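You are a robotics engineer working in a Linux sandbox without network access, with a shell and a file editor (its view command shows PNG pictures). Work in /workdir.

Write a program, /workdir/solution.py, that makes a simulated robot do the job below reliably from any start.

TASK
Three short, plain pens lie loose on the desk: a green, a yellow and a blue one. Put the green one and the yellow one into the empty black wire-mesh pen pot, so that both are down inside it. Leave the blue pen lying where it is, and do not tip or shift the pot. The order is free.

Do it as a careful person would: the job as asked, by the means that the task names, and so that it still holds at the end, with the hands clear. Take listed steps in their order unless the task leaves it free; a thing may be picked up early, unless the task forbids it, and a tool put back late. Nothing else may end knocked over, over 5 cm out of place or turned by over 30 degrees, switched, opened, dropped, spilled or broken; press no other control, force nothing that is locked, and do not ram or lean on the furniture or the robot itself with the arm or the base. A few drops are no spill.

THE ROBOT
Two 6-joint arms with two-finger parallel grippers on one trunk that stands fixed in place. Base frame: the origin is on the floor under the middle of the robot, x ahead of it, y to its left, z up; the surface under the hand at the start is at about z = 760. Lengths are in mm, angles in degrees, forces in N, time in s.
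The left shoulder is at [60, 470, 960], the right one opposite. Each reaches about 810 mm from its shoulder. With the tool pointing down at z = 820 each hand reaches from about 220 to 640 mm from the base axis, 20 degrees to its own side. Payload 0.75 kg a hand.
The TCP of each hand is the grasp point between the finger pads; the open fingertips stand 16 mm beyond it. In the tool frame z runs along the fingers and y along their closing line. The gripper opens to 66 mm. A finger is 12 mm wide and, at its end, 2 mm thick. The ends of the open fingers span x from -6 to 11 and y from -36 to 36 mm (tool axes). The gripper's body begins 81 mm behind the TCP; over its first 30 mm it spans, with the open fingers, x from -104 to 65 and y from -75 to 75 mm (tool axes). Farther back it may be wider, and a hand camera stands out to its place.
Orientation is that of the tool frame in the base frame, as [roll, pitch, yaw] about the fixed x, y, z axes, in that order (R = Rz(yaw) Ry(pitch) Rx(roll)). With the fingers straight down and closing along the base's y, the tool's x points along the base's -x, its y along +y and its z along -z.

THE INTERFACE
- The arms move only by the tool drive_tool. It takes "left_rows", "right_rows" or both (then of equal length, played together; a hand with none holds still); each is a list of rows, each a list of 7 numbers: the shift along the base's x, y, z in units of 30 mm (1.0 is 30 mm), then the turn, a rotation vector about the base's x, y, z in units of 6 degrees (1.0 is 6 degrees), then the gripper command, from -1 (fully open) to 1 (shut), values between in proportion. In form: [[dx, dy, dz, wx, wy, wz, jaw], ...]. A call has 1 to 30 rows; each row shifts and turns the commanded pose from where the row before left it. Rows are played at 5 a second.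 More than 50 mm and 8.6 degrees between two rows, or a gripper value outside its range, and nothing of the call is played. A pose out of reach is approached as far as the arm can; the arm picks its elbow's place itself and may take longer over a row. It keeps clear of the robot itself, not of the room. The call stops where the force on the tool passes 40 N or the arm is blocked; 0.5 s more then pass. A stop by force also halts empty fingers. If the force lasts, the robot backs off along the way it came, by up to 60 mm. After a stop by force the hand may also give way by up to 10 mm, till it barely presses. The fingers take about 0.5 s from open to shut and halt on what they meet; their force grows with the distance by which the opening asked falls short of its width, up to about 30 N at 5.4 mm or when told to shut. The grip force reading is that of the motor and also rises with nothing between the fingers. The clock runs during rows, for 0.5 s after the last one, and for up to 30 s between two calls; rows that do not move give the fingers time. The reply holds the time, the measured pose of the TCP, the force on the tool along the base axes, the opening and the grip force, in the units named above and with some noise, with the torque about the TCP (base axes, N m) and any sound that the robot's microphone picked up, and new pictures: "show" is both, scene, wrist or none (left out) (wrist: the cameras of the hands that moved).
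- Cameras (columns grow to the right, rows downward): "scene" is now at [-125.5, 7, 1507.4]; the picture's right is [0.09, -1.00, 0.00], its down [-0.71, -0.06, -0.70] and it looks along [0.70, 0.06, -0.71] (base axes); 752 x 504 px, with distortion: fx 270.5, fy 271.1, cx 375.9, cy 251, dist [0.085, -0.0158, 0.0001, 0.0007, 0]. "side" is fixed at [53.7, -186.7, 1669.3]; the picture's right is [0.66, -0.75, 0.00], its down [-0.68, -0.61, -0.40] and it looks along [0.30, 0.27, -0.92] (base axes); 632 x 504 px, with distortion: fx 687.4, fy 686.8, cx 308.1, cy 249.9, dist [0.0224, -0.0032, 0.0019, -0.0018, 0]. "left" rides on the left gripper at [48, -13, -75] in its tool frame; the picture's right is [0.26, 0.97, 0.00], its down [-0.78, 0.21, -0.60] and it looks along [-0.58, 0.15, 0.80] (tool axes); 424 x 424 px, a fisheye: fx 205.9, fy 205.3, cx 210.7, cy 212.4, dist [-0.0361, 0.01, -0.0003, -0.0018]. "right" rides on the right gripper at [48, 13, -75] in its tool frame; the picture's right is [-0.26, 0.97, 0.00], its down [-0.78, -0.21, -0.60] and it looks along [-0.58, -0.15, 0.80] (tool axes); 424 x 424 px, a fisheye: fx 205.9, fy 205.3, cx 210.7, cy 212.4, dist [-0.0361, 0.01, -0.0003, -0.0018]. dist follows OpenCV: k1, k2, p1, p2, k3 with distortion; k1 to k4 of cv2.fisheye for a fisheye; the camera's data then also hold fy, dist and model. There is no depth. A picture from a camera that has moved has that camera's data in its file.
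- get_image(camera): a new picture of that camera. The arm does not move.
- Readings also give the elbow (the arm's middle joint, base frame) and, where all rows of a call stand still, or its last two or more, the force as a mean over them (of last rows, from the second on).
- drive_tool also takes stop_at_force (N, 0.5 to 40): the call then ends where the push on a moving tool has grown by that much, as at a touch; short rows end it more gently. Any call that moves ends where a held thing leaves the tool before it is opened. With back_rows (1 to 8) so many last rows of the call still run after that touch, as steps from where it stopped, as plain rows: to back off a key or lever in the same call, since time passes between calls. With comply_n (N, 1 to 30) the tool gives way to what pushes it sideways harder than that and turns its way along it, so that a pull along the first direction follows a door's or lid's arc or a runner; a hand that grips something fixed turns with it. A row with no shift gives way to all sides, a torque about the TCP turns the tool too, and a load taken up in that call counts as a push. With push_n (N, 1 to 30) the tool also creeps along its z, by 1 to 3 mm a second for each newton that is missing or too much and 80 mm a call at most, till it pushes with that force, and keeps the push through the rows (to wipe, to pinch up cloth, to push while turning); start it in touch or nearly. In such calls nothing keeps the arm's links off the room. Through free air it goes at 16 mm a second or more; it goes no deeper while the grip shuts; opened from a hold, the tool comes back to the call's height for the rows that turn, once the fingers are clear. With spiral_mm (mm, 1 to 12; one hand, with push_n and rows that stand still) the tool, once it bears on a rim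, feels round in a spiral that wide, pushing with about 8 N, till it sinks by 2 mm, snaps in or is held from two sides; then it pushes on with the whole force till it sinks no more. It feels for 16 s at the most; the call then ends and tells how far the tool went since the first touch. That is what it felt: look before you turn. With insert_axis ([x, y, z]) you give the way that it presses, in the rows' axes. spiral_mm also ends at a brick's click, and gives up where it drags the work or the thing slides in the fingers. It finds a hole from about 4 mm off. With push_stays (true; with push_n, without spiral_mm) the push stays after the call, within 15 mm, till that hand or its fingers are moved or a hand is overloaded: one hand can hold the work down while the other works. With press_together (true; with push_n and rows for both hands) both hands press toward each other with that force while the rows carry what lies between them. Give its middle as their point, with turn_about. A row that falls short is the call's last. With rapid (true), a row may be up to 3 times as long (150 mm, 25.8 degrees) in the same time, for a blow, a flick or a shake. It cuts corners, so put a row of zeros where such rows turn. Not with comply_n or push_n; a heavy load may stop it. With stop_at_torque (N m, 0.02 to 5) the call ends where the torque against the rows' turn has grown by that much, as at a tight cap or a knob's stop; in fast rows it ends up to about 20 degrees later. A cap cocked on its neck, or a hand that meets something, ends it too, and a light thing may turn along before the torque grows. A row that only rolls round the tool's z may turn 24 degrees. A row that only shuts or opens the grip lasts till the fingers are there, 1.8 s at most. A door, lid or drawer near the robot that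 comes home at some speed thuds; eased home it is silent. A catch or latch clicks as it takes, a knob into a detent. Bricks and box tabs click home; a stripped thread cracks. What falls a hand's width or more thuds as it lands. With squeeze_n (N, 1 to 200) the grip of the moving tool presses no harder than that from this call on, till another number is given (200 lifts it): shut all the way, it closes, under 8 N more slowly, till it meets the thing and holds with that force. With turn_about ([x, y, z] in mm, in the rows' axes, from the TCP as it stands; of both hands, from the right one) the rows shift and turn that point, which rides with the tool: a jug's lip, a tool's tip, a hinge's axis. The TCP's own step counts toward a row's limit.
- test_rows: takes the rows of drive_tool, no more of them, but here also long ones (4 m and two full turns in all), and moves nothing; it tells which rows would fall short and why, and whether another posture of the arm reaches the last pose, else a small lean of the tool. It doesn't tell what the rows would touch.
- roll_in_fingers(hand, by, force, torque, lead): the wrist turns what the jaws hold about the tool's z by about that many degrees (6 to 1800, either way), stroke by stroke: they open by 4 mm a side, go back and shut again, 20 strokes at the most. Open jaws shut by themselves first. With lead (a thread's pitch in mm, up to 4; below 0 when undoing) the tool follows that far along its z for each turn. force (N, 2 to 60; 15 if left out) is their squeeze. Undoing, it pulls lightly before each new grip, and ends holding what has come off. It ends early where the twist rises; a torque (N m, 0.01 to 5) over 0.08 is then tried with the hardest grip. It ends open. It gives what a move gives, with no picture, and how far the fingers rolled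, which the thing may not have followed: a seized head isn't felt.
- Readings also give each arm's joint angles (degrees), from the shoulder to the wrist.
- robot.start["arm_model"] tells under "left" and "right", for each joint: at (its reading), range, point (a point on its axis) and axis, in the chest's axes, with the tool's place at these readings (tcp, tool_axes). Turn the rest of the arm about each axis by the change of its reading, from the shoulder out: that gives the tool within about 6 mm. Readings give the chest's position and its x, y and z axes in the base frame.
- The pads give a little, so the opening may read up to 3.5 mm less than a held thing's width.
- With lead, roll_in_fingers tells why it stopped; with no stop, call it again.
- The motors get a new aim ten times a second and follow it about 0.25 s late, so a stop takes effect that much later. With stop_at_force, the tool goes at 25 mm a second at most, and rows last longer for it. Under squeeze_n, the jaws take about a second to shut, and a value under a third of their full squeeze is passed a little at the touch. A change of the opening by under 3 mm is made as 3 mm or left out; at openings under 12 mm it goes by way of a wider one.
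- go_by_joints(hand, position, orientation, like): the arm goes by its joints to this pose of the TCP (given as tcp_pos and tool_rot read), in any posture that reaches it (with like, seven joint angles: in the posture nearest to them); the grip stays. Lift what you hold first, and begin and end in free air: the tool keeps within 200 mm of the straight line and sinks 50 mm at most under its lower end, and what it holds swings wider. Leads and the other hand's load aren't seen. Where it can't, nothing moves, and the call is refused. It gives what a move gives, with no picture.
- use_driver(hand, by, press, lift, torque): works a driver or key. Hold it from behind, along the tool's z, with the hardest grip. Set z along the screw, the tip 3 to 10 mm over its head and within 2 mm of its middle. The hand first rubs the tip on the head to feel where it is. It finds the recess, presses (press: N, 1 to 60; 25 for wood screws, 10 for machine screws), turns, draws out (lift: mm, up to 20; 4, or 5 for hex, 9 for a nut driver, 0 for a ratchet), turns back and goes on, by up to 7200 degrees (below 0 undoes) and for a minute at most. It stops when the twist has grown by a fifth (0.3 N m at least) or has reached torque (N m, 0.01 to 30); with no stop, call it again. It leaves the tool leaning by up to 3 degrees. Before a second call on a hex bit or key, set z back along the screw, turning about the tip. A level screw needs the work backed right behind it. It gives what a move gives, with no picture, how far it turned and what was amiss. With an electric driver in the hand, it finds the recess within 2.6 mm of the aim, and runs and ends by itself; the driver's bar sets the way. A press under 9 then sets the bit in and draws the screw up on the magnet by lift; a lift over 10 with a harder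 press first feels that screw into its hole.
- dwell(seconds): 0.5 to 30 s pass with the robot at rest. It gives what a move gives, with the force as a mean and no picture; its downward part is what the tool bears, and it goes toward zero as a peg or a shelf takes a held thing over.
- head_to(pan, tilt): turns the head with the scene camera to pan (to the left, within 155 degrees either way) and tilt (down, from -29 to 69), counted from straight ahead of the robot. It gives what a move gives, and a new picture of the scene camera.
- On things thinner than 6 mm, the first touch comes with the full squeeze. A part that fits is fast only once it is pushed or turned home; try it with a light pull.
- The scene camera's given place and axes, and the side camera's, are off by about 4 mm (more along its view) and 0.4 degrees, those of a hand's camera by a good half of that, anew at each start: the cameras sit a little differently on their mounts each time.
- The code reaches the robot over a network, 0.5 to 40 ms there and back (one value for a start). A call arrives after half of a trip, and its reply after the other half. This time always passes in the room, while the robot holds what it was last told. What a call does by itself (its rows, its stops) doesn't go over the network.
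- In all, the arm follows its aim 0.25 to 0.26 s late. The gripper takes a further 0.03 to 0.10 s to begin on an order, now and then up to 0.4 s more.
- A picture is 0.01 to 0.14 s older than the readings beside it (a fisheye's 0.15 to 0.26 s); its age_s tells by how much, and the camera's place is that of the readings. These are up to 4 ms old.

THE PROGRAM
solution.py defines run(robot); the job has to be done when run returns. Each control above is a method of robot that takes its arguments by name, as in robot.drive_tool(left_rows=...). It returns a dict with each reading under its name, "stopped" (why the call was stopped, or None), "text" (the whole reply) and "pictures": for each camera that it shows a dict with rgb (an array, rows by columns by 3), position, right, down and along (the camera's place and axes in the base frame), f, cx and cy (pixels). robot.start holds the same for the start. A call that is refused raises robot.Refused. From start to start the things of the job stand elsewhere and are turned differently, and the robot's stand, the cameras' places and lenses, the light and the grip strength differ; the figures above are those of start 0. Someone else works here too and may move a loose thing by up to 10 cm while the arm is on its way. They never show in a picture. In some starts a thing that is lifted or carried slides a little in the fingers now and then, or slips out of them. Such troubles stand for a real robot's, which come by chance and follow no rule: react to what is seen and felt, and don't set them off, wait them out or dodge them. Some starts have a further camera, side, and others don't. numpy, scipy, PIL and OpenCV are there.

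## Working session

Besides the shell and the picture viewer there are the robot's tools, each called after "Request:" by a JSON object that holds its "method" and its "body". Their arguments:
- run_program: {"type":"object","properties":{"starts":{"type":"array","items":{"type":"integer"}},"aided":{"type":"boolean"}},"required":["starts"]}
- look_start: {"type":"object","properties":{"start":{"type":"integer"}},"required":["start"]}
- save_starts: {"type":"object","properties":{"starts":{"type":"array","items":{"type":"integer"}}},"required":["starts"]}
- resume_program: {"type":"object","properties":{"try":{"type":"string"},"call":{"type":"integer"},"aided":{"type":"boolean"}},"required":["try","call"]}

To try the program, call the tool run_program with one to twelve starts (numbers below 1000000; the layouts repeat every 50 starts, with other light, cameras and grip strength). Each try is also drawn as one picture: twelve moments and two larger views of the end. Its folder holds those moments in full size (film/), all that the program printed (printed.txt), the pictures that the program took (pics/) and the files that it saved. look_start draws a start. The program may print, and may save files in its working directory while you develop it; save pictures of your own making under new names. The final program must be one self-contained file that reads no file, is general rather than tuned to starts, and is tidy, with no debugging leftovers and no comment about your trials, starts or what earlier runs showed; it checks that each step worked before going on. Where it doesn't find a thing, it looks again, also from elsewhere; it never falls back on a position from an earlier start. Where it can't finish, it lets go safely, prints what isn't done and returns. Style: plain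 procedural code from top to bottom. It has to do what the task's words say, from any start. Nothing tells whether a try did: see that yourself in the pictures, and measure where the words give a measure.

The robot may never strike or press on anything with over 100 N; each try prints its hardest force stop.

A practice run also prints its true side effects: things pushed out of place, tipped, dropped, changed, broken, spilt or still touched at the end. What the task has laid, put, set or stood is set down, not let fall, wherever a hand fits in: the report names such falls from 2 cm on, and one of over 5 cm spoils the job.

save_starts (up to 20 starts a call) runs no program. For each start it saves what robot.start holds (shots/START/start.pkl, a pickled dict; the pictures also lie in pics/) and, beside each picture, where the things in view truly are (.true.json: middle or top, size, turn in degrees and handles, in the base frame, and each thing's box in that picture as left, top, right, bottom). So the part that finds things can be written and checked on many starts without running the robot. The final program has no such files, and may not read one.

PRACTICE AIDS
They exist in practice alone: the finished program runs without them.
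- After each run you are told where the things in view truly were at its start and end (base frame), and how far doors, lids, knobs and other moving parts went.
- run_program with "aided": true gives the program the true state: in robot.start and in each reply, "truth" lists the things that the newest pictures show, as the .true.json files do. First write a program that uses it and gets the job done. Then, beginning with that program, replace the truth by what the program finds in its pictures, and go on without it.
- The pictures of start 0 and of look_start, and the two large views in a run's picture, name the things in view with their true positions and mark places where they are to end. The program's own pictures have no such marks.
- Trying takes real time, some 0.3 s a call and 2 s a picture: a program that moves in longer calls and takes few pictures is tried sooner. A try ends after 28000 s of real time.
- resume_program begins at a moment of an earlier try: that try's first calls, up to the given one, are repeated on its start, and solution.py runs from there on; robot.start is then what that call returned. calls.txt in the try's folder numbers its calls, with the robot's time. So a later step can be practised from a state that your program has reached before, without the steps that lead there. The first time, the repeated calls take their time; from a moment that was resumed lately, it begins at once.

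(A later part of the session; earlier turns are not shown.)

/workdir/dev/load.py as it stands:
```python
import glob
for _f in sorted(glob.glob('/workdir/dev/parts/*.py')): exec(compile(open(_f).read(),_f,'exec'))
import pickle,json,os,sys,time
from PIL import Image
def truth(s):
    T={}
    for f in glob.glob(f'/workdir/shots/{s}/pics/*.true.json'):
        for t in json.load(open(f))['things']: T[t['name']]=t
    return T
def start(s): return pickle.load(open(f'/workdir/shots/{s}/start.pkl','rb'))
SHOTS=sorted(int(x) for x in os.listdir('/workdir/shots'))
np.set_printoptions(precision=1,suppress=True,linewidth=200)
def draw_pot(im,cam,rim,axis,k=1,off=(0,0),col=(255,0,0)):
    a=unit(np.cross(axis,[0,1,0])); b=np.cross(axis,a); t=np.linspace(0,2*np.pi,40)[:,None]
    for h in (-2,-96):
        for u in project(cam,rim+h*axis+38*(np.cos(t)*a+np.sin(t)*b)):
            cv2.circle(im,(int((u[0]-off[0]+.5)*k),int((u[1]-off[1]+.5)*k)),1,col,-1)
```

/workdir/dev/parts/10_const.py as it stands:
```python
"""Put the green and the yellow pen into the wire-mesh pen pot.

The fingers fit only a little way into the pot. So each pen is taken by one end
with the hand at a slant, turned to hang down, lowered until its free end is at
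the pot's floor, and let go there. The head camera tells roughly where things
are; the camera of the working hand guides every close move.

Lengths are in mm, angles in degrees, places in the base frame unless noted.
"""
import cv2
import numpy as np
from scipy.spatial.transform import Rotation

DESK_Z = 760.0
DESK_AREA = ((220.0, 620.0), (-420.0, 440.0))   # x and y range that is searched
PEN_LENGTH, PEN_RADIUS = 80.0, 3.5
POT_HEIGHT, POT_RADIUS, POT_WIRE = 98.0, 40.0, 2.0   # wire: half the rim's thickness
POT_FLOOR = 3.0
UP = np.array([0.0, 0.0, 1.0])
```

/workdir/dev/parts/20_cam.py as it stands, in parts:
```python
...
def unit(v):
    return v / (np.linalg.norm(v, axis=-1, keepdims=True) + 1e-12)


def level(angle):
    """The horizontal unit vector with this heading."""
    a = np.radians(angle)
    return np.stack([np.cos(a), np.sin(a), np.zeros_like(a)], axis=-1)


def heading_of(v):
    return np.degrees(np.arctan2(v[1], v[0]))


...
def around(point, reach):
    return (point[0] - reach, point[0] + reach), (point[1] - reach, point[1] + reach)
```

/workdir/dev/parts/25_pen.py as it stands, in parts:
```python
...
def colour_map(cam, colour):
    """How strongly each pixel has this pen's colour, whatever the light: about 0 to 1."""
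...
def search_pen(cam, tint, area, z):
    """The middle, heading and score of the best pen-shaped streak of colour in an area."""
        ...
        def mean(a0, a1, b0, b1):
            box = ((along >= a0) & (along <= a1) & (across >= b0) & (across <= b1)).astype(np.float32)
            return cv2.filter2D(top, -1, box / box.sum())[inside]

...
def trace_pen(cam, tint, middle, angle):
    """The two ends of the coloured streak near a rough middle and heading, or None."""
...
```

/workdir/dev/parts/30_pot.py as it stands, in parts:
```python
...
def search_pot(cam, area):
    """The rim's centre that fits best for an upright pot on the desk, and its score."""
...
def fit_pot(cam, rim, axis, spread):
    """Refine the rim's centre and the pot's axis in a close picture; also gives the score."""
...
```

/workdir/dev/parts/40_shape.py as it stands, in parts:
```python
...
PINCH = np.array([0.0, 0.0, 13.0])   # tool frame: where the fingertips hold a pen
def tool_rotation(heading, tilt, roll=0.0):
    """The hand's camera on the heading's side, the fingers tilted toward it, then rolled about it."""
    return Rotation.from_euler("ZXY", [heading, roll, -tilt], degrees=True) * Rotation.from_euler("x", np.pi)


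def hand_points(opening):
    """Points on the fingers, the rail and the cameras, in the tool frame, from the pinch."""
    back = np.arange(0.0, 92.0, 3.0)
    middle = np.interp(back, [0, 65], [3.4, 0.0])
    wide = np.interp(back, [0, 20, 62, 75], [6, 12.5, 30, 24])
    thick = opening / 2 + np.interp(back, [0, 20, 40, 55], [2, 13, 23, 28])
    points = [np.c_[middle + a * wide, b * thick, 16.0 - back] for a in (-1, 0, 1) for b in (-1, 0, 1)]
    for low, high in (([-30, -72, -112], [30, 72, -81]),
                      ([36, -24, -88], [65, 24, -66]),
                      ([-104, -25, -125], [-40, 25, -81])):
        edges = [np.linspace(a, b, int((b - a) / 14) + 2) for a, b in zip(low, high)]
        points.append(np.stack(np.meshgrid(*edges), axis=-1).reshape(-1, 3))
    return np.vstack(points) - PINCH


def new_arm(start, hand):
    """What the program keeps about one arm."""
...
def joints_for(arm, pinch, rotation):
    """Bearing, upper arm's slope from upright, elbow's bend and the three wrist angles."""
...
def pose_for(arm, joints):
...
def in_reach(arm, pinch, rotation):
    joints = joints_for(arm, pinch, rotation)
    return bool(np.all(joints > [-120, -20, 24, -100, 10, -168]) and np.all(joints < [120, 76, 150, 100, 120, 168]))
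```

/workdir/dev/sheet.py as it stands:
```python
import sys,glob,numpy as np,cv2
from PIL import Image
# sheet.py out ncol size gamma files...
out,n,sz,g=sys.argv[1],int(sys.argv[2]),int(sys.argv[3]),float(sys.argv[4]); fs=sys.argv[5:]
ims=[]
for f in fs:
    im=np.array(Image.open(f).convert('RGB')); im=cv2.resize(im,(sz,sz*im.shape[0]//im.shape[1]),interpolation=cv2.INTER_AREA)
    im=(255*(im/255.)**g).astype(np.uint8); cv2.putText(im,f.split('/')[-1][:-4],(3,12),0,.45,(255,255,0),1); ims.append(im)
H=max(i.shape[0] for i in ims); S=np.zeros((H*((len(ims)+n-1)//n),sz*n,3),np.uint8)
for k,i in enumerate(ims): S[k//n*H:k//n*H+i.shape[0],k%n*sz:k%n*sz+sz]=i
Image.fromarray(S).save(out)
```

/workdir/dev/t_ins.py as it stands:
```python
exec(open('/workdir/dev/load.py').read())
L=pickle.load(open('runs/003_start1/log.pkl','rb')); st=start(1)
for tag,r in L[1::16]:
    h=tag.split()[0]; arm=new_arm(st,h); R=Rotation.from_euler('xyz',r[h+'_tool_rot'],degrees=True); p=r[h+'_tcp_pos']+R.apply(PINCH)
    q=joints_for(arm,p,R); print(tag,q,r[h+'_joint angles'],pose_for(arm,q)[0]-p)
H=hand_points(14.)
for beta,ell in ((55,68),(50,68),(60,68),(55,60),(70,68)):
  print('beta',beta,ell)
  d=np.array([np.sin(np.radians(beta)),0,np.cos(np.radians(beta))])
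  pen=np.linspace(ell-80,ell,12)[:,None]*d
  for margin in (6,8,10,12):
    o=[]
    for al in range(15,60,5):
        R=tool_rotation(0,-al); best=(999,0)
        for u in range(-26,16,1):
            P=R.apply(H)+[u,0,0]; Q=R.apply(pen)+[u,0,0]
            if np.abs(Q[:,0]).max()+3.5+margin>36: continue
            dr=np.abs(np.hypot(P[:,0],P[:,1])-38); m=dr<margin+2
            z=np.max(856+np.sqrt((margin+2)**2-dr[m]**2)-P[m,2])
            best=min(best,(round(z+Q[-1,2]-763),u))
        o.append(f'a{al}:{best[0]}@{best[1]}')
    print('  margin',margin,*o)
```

View /workdir/v/a.png

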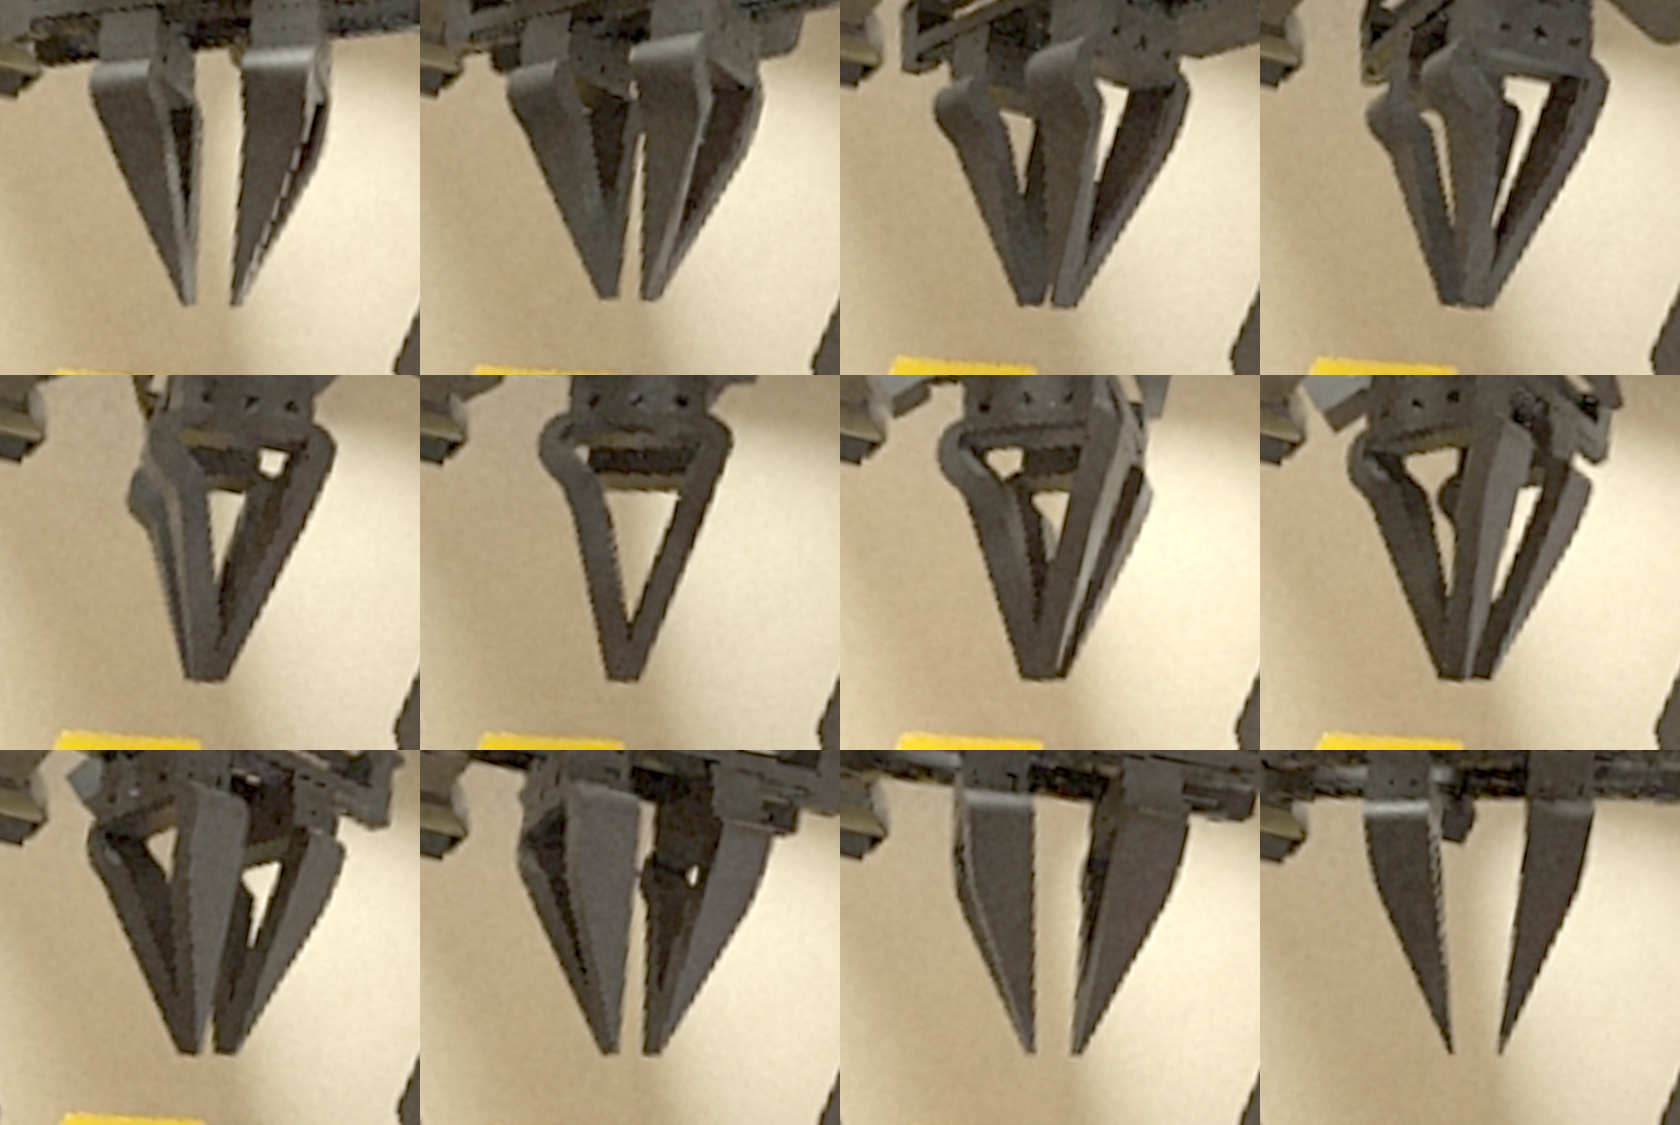

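```bash
cd /workdir; python3 - <<'E'
f='dev/parts/40_shape.py'; s=open(f).read()
s=s.replace("[0, 65], [3.4, 0.0]","[0, 65], [3.4, 1.5]").replace("[0, 20, 62, 75], [6, 12.5, 30, 24]","[0, 50, 62, 75], [5.3, 20.4, 29, 25]").replace("[0, 20, 40, 55], [2, 13, 23, 28]","[0, 50, 60], [1.8, 24.2, 28]")
open(f,'w').write(s)
E
python3 dev/t_ins.py | sed -n '7,16p'
cat > dev/parts/50_move.py <<'E'


# ---------------------------------------------------------------- moving

FRICTION = np.array([0.12, 0.8, 0.3, 0.2, 0.15, 0.0])   # how far each joint trails its command


class Trouble(Exception):
    """A step didn't work; the message says what was seen or felt."""


def tool_pose(arm):
    """The pinch and the tool's rotation, corrected by the lean that the hand's camera has found."""
    reading, hand = arm["reading"], arm["hand"]
    rotation = Rotation.from_euler("xyz", reading[hand + "_tool_rot"], degrees=True)
    return reading[hand + "_tcp_pos"] + rotation.apply(PINCH), arm["lean"] * rotation


def opening_of(arm):
    return arm["reading"][arm["hand"] + "_grip_width"]


def play(robot, arm, rows, **options):
    for first in range(0, len(rows), 30):
        part = [[float(v) for v in row] + [arm["jaw"]] for row in rows[first:first + 30]]
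        arm["reading"] = robot.drive_tool(**{arm["hand"] + "_rows": part}, **options)
        if arm["reading"]["stopped"]:
            raise Trouble(f"the {arm['hand']} arm stopped: {arm['reading']['stopped']}")


def move(robot, arm, pinch, rotation=None, step=28.0):
    """Take the pinch along a straight line, with each joint's command leading by its friction."""
    here, now = tool_pose(arm)
    rotation = arm["lean"].inv() * (now if rotation is None else rotation)
    first, last = joints_for(arm, here, arm["lean"].inv() * now), joints_for(arm, pinch, rotation)
    turns = [pose_for(arm, first + t * (last - first))[1] for t in np.linspace(0.0, 1.0, 13)]
    sweep = 12 * max(np.degrees((b * a.inv()).magnitude()) for a, b in zip(turns, turns[1:]))
    count = int(max(np.linalg.norm(pinch - here) / step, sweep / 6.0)) + 1
    joints, rows = first, []
    command = pose_for(arm, first + FRICTION * arm["lead"])
    for t in np.arange(1, count + 1) / count:
        aim = joints_for(arm, here + t * (pinch - here), pose_for(arm, first + t * (last - first))[1])
        arm["lead"] = np.clip(arm["lead"] + (aim - joints) / 0.06, -1.0, 1.0)
        point, turn = pose_for(arm, aim + FRICTION * arm["lead"])
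        shift = point - turn.apply(PINCH) - command[0] + command[1].apply(PINCH)
        rows.append([*shift / 30.0, *(turn * command[1].inv()).as_rotvec(degrees=True) / 6.0])
        joints, command = aim, (point, turn)
    play(robot, arm, rows + [np.zeros(6)])


def settle(robot, arm, pinch, rotation, step=28.0, within=1.5):
    """Move, then correct until the readings are close to the aim."""
    for _ in range(4):
        move(robot, arm, pinch, rotation, step)
        if np.linalg.norm(tool_pose(arm)[0] - pinch) < within:
            return
    if np.linalg.norm(tool_pose(arm)[0] - pinch) > within + 6.0:
        raise Trouble(f"the {arm['hand']} hand doesn't get to its place")


def set_jaws(robot, arm, opening):
    arm["jaw"] = 1.0 - opening / 33.0
    play(robot, arm, np.zeros((4, 6)))


def look(robot, arm):
    """A picture of the hand's camera, with its place corrected like the tool's."""
    cam = dict(robot.get_image(camera=arm["hand"])["pictures"][arm["hand"]])
    pinch = tool_pose(arm)[0]
    cam["position"] = pinch + arm["lean"].apply(cam["position"] - pinch)
    for axis in ("right", "down", "along"):
        cam[axis] = arm["lean"].apply(cam[axis])
    return cam


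def rise(robot, arm, height):
    pinch = tool_pose(arm)[0]
    if pinch[2] < height:
        move(robot, arm, np.r_[pinch[:2], height])


def park(robot, arm):
    """Out of the other hand's way and out of the head camera's view of the desk."""
    rise(robot, arm, CARRY_Z)
    side = np.sign(arm["shoulder"][1])
    arm["lean"] = Rotation.identity()
    move(robot, arm, np.array([290.0, side * 300.0, 1060.0]), tool_rotation(side * 150.0, 0.0))
E
cat >> dev/parts/10_const.py <<'E'

RIM_Z = DESK_Z + POT_HEIGHT
CARRY_Z = RIM_Z + 95.0   # the pinch's height at which a hanging pen clears the pot
GRIP_FROM_END = 9.0
PICK_OPENING, RELEASE_OPENING = 26.0, 13.0
E
cat > dev/parts/60_plan.py <<'E'


# ---------------------------------------------------------------- planning

def gap_to_pot(points, rim):
    radial = np.linalg.norm(points[:, :2] - rim[:2], axis=1) - POT_RADIUS
    return np.hypot(np.maximum(radial, 0.0), np.maximum(points[:, 2] - RIM_Z, 0.0)).min()


def grasp_pose(ends, grasp):
    """The pinch and rotation for taking a lying pen by the first of its ends."""
    heading = heading_of(ends[1] - ends[0])
    return (ends[0] + GRIP_FROM_END * level(heading),
            tool_rotation(heading + grasp["yaw"], grasp["tilt"], grasp["roll"]))


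def plan_grasp(arm, ends, rim):
    """The least awkward grasp that this arm reaches and that keeps the hand off the pot, or None."""
    body, best = hand_points(PICK_OPENING), None
    for flip in (False, True):
        pen = ends[::-1] if flip else ends
        for tilt in (38.0, 32.0):
            for yaw in (0.0, -10.0, 10.0, -20.0, 20.0, -30.0, 30.0):
                for roll in (0.0, -8.0, 8.0, -15.0, 15.0):
                    grasp = {"ends": pen, "tilt": tilt, "yaw": yaw, "roll": roll}
                    pinch, rotation = grasp_pose(pen, grasp)
                    gap = gap_to_pot(pinch + rotation.apply(body), rim)
                    cost = (38.0 - tilt) + (yaw / 10) ** 2 + (roll / 6) ** 2 + max(22.0 - gap, 0.0) ** 2 / 6
                    if gap < 6.0 or (best and cost >= best["cost"]):
                        continue
                    if all(in_reach(arm, np.r_[pinch[:2], z], rotation) for z in (DESK_Z - 5, RIM_Z, CARRY_Z)):
                        best = dict(grasp, cost=cost, gap=gap)
    return best


def plan_release(arm, rim, tip, tilts=np.arange(15.0, 56.0, 5.0)):
    """Where to let go of a pen whose free end lies at tip in the tool frame, or None.

    The hand leans away from its shoulder and the pen back toward it, and both go
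    straight down as deep as the fingers stay clear of the rim.
    """
    body, best = hand_points(RELEASE_OPENING), None
    pen = np.array([tip, tip - PEN_LENGTH * unit(tip)])
    heading = heading_of(arm["shoulder"] - rim)
    for tilt in tilts:
        rotation = tool_rotation(heading, -tilt)
        turned_body, turned_pen = rotation.apply(body), rotation.apply(pen)
        for offset in np.arange(-24.0, 15.0, 1.0):
            shift = offset * level(heading)
            pen_gap = POT_RADIUS - 2 * POT_WIRE - PEN_RADIUS - np.linalg.norm((turned_pen + shift)[:, :2], axis=1).max()
            off_rim = np.abs(np.linalg.norm((turned_body + shift)[:, :2], axis=1) - POT_RADIUS + POT_WIRE)
            near = off_rim < RIM_GAP + POT_WIRE
            height = np.max(np.sqrt((RIM_GAP + POT_WIRE) ** 2 - off_rim[near] ** 2) - POT_WIRE - turned_body[near, 2])
            fall = height + turned_pen[0, 2] + POT_HEIGHT - POT_FLOOR
            cost = fall + max(RIM_GAP + 2.0 - pen_gap, 0.0) ** 2
            if pen_gap < 3.0 or (best and cost >= best["cost"]):
                continue
            pinch = rim + shift + (height + max(3.0 - fall, 0.0)) * UP
            if in_reach(arm, pinch, rotation) and in_reach(arm, np.r_[pinch[:2], CARRY_Z], rotation):
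                best = {"pinch": pinch, "rotation": rotation, "tilt": tilt, "fall": fall, "cost": cost}
    return best
E
echo 'RIM_GAP = 7.0   # kept between the fingers and the rim' >> dev/parts/10_const.py
cat > dev/parts/70_task.py <<'E'


# ---------------------------------------------------------------- the job

def see_pen(cam, colour, area):
    tint = colour_map(cam, colour)
    middle, angle, score = search_pen(cam, tint, area, DESK_Z + PEN_RADIUS)
    return trace_pen(cam, tint, middle, angle) if score > 0.05 else None


def pick(robot, arm, colour, grasp, rim):
    ends = grasp["ends"]
    arm["jaw"] = 1.0 - PICK_OPENING / 33.0
    for height in (150.0, 70.0, 25.0, 14.0):
        pinch, rotation = grasp_pose(ends, grasp)
        settle(robot, arm, pinch + height * UP, rotation, within=max(1.5, height / 15))
        cam = look(robot, arm)
        seen = see_pen(cam, colour, around(ends.mean(axis=0), 40))
        ends = seen if (seen[1] - seen[0]) @ (ends[1] - ends[0]) > 0 else seen[::-1]
        note('pick', height, tool_pose(arm)[0], ends[0], np.linalg.norm(ends[1] - ends[0]), heading_of(ends[1] - ends[0]))
    pinch, rotation = grasp_pose(ends, grasp)
    for _ in range(8):
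        before = tool_pose(arm)[0]
        move(robot, arm, np.r_[pinch[:2], before[2] - 4.0], rotation)
        after = tool_pose(arm)[0]
        note('touch', after, arm['reading'][arm['hand']+'_wrist_force'], arm['reading'][arm['hand']+'_tool_rot'])
        if after[2] < DESK_Z - 8: break
    look(robot, arm)
    set_jaws(robot, arm, 0.0)
    note('shut', tool_pose(arm)[0], opening_of(arm))
    look(robot, arm)
    move(robot, arm, tool_pose(arm)[0] + 30 * UP, step=10)
    look(robot, arm)
    rise(robot, arm, CARRY_Z)
    note('lift', opening_of(arm))
    look(robot, arm)


def put(robot, arm, colour, rim, tip):
    plan = plan_release(arm, rim, tip)
    note('release', plan['tilt'], plan['fall'])
    for height in (95.0, 70.0, 25.0):
        settle(robot, arm, np.r_[plan['pinch'][:2], rim[2] + height], plan['rotation'], within=2.5)
        cam = look(robot, arm)
        if height == 95:
            rim = search_pot(cam, around(rim, 60))[0]
        rim, axis, score = fit_pot(cam, rim, UP, 5.0 if height == 95 else 1.5)
        fix = Rotation.align_vectors([UP], [axis])[0]
        pinch = tool_pose(arm)[0]
        rim = pinch + fix.apply(rim - pinch)
        arm['lean'] = fix * arm['lean']
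        plan = plan_release(arm, rim, tip, [plan['tilt']])
        note('pot', height, rim, np.degrees(axis[:2]), score)
    settle(robot, arm, plan['pinch'] + 15 * UP, plan['rotation'], step=10)
    settle(robot, arm, plan['pinch'], plan['rotation'], step=6)
    note('down', tool_pose(arm)[0] - plan['pinch'])
    look(robot, arm)
    set_jaws(robot, arm, RELEASE_OPENING)
    look(robot, arm)
    move(robot, arm, tool_pose(arm)[0] + 30 * UP, step=10)
    rise(robot, arm, CARRY_Z)
    look(robot, arm)


def run(robot):
    arms = [new_arm(robot.start, hand) for hand in ("left", "right")]
    for arm in arms:
        park(robot, arm)
    for colour in ("green", "yellow"):
        cam = robot.head_to(pan=0.0, tilt=52.0)["pictures"]["scene"]
        rim, score = search_pot(cam, DESK_AREA)
        ends = see_pen(cam, colour, DESK_AREA)
        note('scene', rim, score, ends[0], ends[1])
        arm = arms[colour == "green"]
        grasp = plan_grasp(arm, ends, rim)
        note('grasp', {k: round(float(v), 1) for k, v in grasp.items() if k != 'ends'})
        pick(robot, arm, colour, grasp, rim)
        a = np.radians(90 - grasp['tilt'])
        put(robot, arm, colour, rim, (PEN_LENGTH - GRIP_FROM_END) * np.array([np.sin(a), 0, np.cos(a)]))
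        park(robot, arm)
E
cat > dev/wrap.py <<'E'


# ---- development logging
import pickle, traceback
LOG=[]
np.set_printoptions(precision=1,suppress=True,linewidth=200)
def note(*a):
    LOG.append(('note',a,None)); open('notes.txt','a').write(' '.join(str(round(float(x),2)) if isinstance(x,(float,np.floating)) else str(x) for x in a)+'\n')
class Spy:
    def __init__(s,r): s._r=r; s.start=r.start; s.Refused=r.Refused; LOG.append(('start',{},r.start))
    def __getattr__(s,n):
        f=getattr(s._r,n)
        def g(**k):
            r=f(**k); LOG.append((n,k,r))
            if r.get('stopped'): note('STOPPED',r['stopped'])
            return r
        return g
_run=run
def run(robot):
    try: _run(Spy(robot))
    except Exception: note(traceback.format_exc()); raise
    finally: pickle.dump(LOG,open('log.pkl','wb'))
E
cat > dev/build.sh <<'E'
cd /workdir; cat dev/parts/*.py dev/wrap.py > solution.py; python3 -m py_compile solution.py
E
sh dev/build.sh
```

```text
beta 55 68
  margin 6 a15:18@-18 a20:11@-19 a25:12@-20 a30:13@-21 a35:14@-22 a40:16@-23 a45:19@-24 a50:22@-25 a55:26@-25
  margin 8 a15:999@0 a20:15@-17 a25:16@-18 a30:17@-19 a35:18@-20 a40:20@-21 a45:22@-22 a50:25@-23 a55:28@-23
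  margin 10 a15:999@0 a20:999@0 a25:20@-16 a30:20@-17 a35:21@-18 a40:23@-19 a45:25@-20 a50:28@-21 a55:31@-22
  margin 12 a15:999@0 a20:999@0 a25:24@-14 a30:24@-15 a35:25@-16 a40:26@-17 a45:28@-18 a50:30@-19 a55:33@-20
beta 50 68
  margin 6 a15:9@-15 a20:8@-19 a25:8@-21 a30:10@-22 a35:12@-23 a40:15@-24 a45:18@-25 a50:22@-25 a55:27@-20
  margin 8 a15:14@-15 a20:12@-18 a25:12@-19 a30:14@-20 a35:16@-21 a40:18@-22 a45:21@-23 a50:25@-23 a55:30@-18
  margin 10 a15:999@0 a20:16@-16 a25:17@-17 a30:18@-18 a35:19@-19 a40:21@-20 a45:24@-21 a50:27@-21 a55:32@-16
  margin 12 a15:999@0 a20:20@-14 a25:21@-15 a30:21@-16 a35:23@-17 a40:24@-18 a45:27@-18 a50:30@-19 a55:35@-14
```

Request:
{"method": "run_program", "body": {"starts": [1], "aided": true}}

```text
start 1: the program crashed; ended at 85 s after 75 calls; force stops 1, the hardest at 50 N; side effects: none; picture: runs/007_start1/film.png
truly, at the start (base frame, mm): green mini pen middle [400.0, -120.0, 763.0], turned -70.0 degrees; pen pot middle [400.0, -19.0, 809.0], turned 28.0 degrees; yellow mini pen middle [400.0, 120.0, 763.0], turned -110.0 degrees; blue mini pen middle [400.0, 220.0, 763.0], turned -110.0 degrees; floral pocket mirror middle [541.0, -145.0, 765.0], turned -130.0 degrees; cream note card middle [540.0, 190.0, 761.0], turned -90.0 degrees; paste brush middle [323.0, 400.0, 765.0], turned -90.0 degrees; lemon print bag clip lever middle [577.0, -268.0, 781.0], turned to -0.0 degrees (shut 0.0, open 20.0); order pad middle [585.0, 40.0, 764.0], turned -86.0 degrees; paper flower middle [590.0, 285.0, 760.0], turned -80.0 degrees; ink pad lid middle [534.0, 380.0, 775.0], turned to -0.0 degrees (shut 0.0, open 178.0); ink pad middle [534.0, 380.0, 767.0], turned -90.0 degrees; long marker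 cap middle [571.0, -368.0, 775.0], turned 83.0 degrees; green note card middle [640.0, 190.0, 761.0], turned -90.0 degrees; floral click pen middle [616.0, -306.0, 774.0], turned 85.0 degrees; mint sticky note pad middle [654.0, -217.0, 774.0], turned -85.0 degrees
truly, at the end (base frame, mm): green mini pen middle [403.0, -23.0, 785.0], turned 142.0 degrees; pen pot middle [400.0, -19.0, 809.0], turned 28.0 degrees; yellow mini pen middle [404.0, 126.0, 763.0], turned -107.0 degrees; blue mini pen middle [400.0, 220.0, 763.0], turned -110.0 degrees; cream note card middle [540.0, 190.0, 761.0], turned -90.0 degrees; order pad middle [585.0, 40.0, 764.0], turned -86.0 degrees; paste brush middle [323.0, 400.0, 765.0], turned -90.0 degrees; paper flower middle [590.0, 285.0, 760.0], turned -80.0 degrees; green note card middle [640.0, 190.0, 761.0], turned -90.0 degrees; ink pad lid middle [534.0, 380.0, 775.0], turned to -0.0 degrees (shut 0.0, open 178.0); ink pad middle [534.0, 380.0, 767.0], turned -90.0 degrees; floral pocket mirror middle [541.0, -145.0, 765.0], turned -130.0 degrees; pink card offcut middle [660.0, 365.0, 760.0], turned -82.0 degrees; purple ribbon spool middle [745.0, 150.0, 771.0], turned -90.0 degrees; red ribbon spool middle [748.0, 147.0, 793.0], turned -90.0 degrees; paste tin middle [725.0, 300.0, 775.0], turned -90.0 degrees
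truly, parts that move: lemon print bag clip lever turns from 0 (shut) to 20 (open) degrees: -0 at the start, -0 to -0 on the way, -0 at the end; ink pad lid turns from 0 (shut) to 178 (open) degrees: -0 at the start, -0 to -0 on the way, -0 at the end; correction tape supply reel turns from 0 (shut) to 360 (open) degrees: -0 at the start, -0 to -0 on the way, -0 at the end; grey floral bag clip lever turns from 0 (shut) to 20 (open) degrees: -0 at the start, -0 to -0 on the way, -0 at the end; blue pocket notebook cover turns from 0 (shut) to 175 (open) degrees: -0 at the start, -0 to -0 on the way, -0 at the end
Traceback (most recent call last):
  File "solution.py", line 526, in run
    try: _run(Spy(robot))
         ~~~~^^^^^^^^^^^^
  File "solution.py", line 503, in run
    pick(robot, arm, colour, grasp, rim)
    ~~~~^^^^^^^^^^^^^^^^^^^^^^^^^^^^^^^^
  File "solution.py", line 455, in pick
    set_jaws(robot, arm, 0.0)
    ~~~~~~~~^^^^^^^^^^^^^^^^^
  File "solution.py", line 341, in set_jaws
    play(robot, arm, np.zeros((4, 6)))
    ~~~~^^^^^^^^^^^^^^^^^^^^^^^^^^^^^^
  File "solution.py", line 306, in play
    raise Trouble(f"the {arm['hand']} arm stopped: {arm['reading']['stopped']}")
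<run_path>.Trouble: the left arm stopped: stopped in row 1 (left hand): the force on the tool passed its limit at 50 N (the readings are from after the stop); the commanded pose is now the measured one
```

```bash
cd /workdir; head -42 runs/007_start1/notes.txt | cut -c1-150; python3 dev/sheet.py v/a.png 4 424 0.7 $(ls runs/007_start1/pics/*right.png | sed -n '2p;5p;6p;7p;9p;10p;12p;13p;14p;15p') $(ls runs/007_start1/pics/*left.png | sed -n '5p;6p')
```

```text
scene [405. -20. 858.] 0.72 [ 360.6 -138.4  763.5] [ 434.4 -113.   763.5]
grasp {'tilt': 38.0, 'yaw': 0.0, 'roll': 0.0, 'cost': 0.0, 'gap': 60.9}
pick 150.0 [ 366.5 -137.5  909.1] [ 358.  -138.3  763.5] 71.0 14.22
pick 70.0 [ 365.8 -137.5  834.3] [ 367.3 -143.2  763.5] 70.5 11.82
pick 25.0 [ 376.8 -142.4  787.8] [ 371.7 -146.5  763.5] 71.0 12.86
pick 14.0 [ 380.7 -144.5  777.5] [ 372.  -147.   763.5] 72.0 13.0
touch [ 381.  -145.2  772.7] [0.0, 3.7, 5.2] [180.0, -38.0, 12.9]
touch [ 380.6 -145.7  767.3] [-1.6, -1.5, 4.8] [179.9, -37.6, 13.3]
touch [ 381.1 -144.5  765.7] [-7.6, -12.1, 10.9] [179.8, -38.3, 13.1]
touch [ 382.2 -142.4  765.5] [-8.7, -6.9, 12.3] [-179.3, -38.5, 12.6]
touch [ 382.2 -142.7  765.3] [-1.7, -0.4, 14.5] [-179.3, -38.4, 12.3]
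touch [ 382.4 -142.4  765.4] [-3.5, 0.6, 18.3] [-179.7, -38.6, 13.1]
touch [ 382.4 -142.7  765.3] [-3.7, -1.9, 19.6] [-179.4, -38.5, 12.6]
touch [ 382.1 -143.3  765.2] [-3.8, -5.8, 23.4] [-179.5, -38.3, 12.4]
shut [ 379.4 -138.7  765.4] 5.3
lift 5.3
release 20.0 8.22
pot 95.0 [396.8 -29.4 864.9] [ 2.2 -3.5] 0.87
pot 70.0 [400.3 -28.  861.6] [0.8 0.3] 0.86
pot 25.0 [398.4 -30.  861.9] [-2.7 -2. ] 0.74
down [0.9 0.1 0.1]
scene [400. -20. 858.] 0.75 [434.  104.  763.5] [360.9 129.5 763.5]
grasp {'tilt': 38.0, 'yaw': 0.0, 'roll': 0.0, 'cost': 0.0, 'gap': 84.8}
pick 150.0 [366.1 130.3 909.3] [365.9 133.1 763.5] 75.0 -22.29
pick 70.0 [374.6 129.2 835.4] [363.7 129.8 763.5] 73.5 -22.23
pick 25.0 [371.2 125.9 788.2] [361.7 128.5 763.5] 73.5 -22.77
pick 14.0 [369.9 125.5 776.2] [361.  127.3 763.5] 74.5 -22.12
touch [369.4 125.2 773.5] [-5.7, 10.1, 5.7] [-179.9, -38.0, -22.4]
touch [368.4 124.  769.3] [-4.4, 9.1, 8.2] [-179.9, -37.8, -22.4]
touch [369.2 123.1 765.6] [-5.8, 10.5, 7.6] [-179.6, -38.0, -22.1]
touch [370.4 121.3 764.9] [-0.8, -3.3, 8.4] [179.8, -38.8, -22.4]
touch [370.5 121.5 764.9] [-2.2, -1.7, 11.5] [179.7, -38.8, -22.2]
touch [370.6 121.6 764.9] [-3.4, -1.0, 11.8] [179.8, -38.2, -22.1]
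touch [370.7 121.5 764.9] [-0.5, -2.9, 13.8] [179.4, -38.6, -21.6]
touch [370.7 121.8 765. ] [-4.2, 2.1, 18.4] [-179.6, -38.4, -22.9]
STOPPED stopped in row 1 (left hand): the force on the tool passed its limit at 50 N (the readings are from after the stop); the commanded pose is now
Traceback (most recent call last):
  File "solution.py", line 526, in run
    try: _run(Spy(robot))
         ~~~~^^^^^^^^^^^^
  File "solution.py", line 503, in run
    pick(robot, arm, colour, grasp, rim)
```

View /workdir/v/a.png

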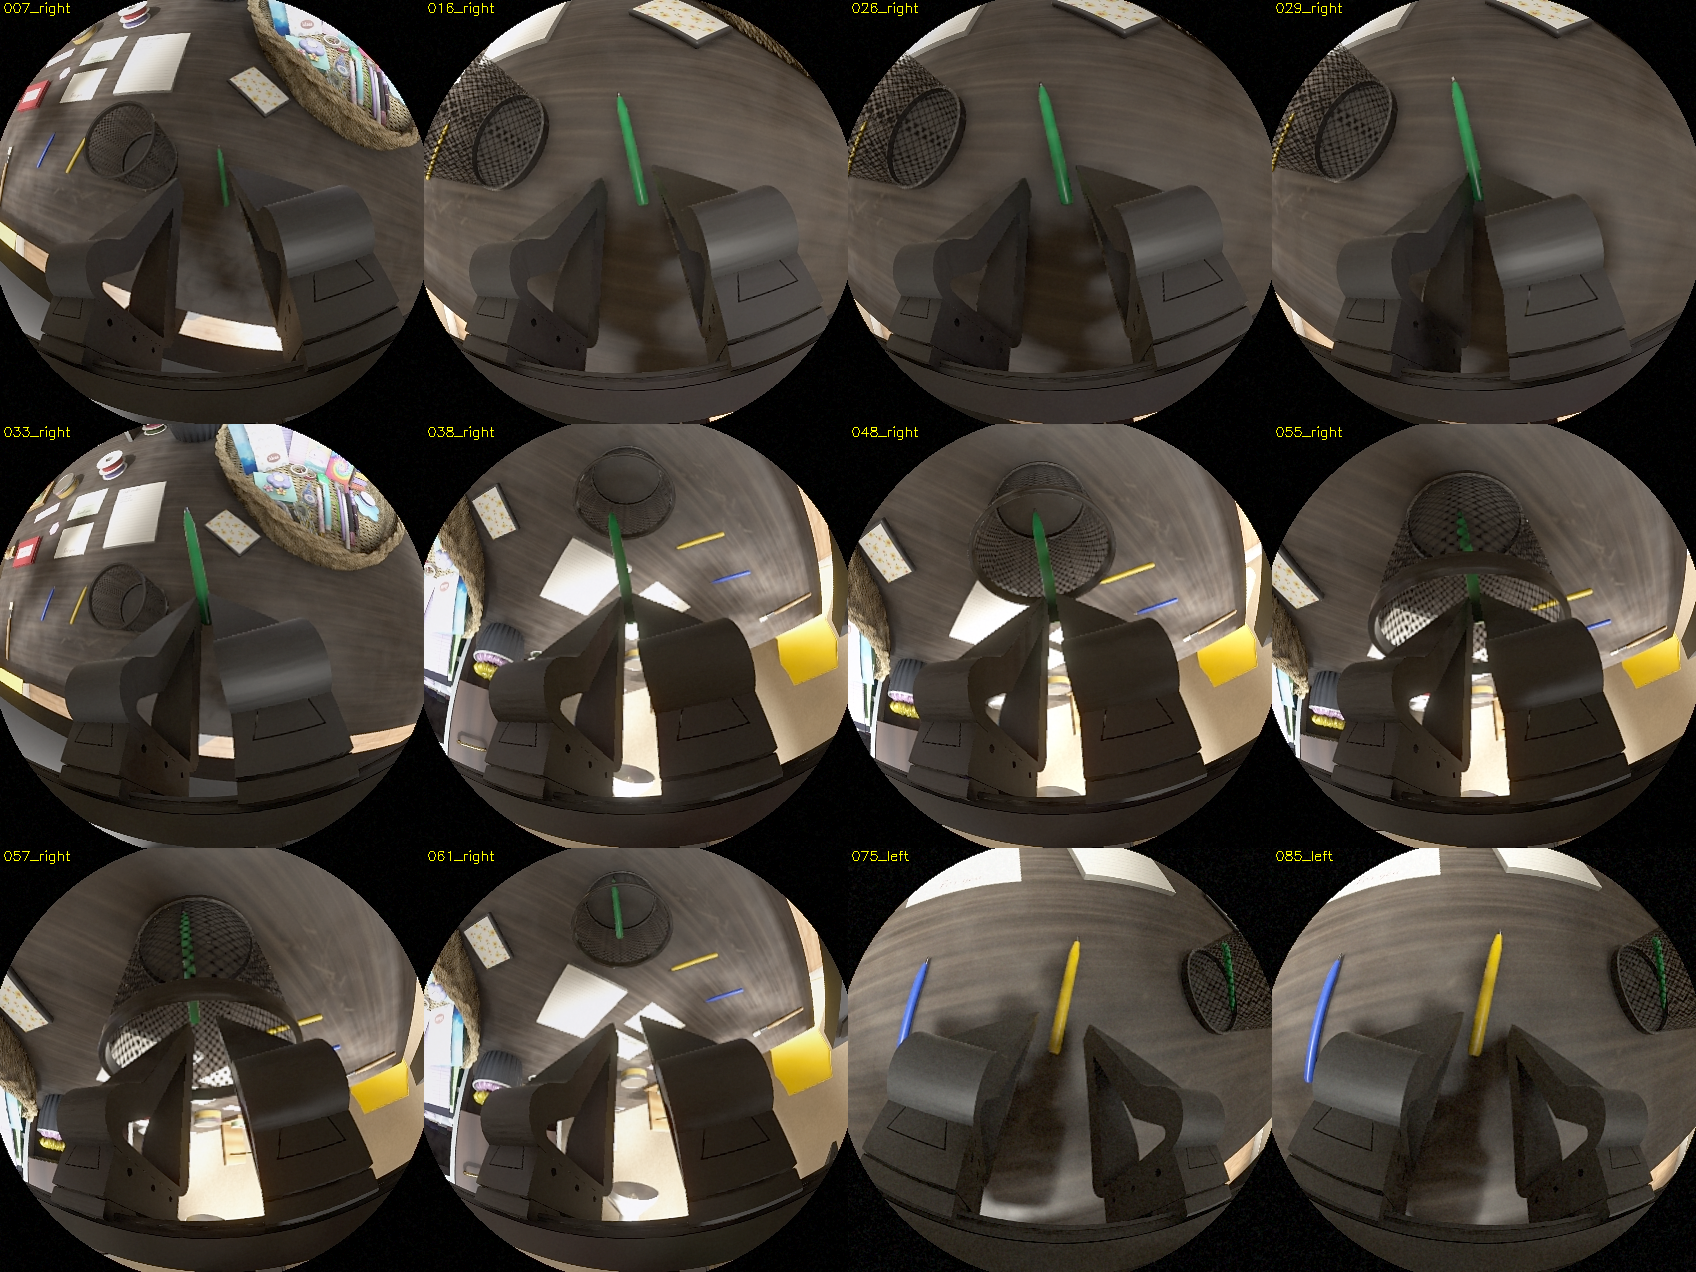

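```bash
cd /workdir; python3 - <<'E'
f='dev/parts/70_task.py'; s=open(f).read()
s=s.replace("""    for height in (150.0, 70.0, 25.0, 14.0):
        pinch, rotation = grasp_pose(ends, grasp)
        settle(robot, arm, pinch + height * UP, rotation, within=max(1.5, height / 15))
        cam = look(robot, arm)
        seen = see_pen(cam, colour, around(ends.mean(axis=0), 40))
""","""    for height in (150.0, 75.0, 35.0, 16.0):
        pinch, rotation = grasp_pose(ends, grasp)
        move(robot, arm, pinch + height * UP, rotation)
        cam = look(robot, arm)
        seen = see_pen(cam, colour, around(ends.mean(axis=0), 120))
""")
s=s.replace("if after[2] < DESK_Z - 8: break","if before[2] - after[2] < 1.5: break")
s=s.replace("for height in (95.0, 70.0, 25.0):","for height in (95.0, 70.0, 45.0):").replace("around(rim, 60)","around(rim, 120)")
s=s.replace("""    settle(robot, arm, plan['pinch'] + 15 * UP, plan['rotation'], step=10)
""","""    settle(robot, arm, plan['pinch'] + 15 * UP, plan['rotation'], step=10)
    look(robot, arm)
""")
open(f,'w').write(s)
f='dev/parts/50_move.py'; s=open(f).read()
s=s.replace("rows + [np.zeros(6)])","rows + [np.zeros(6)] * 2)")
open(f,'w').write(s)
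E
sh dev/build.sh
```

```text
(no output)
```

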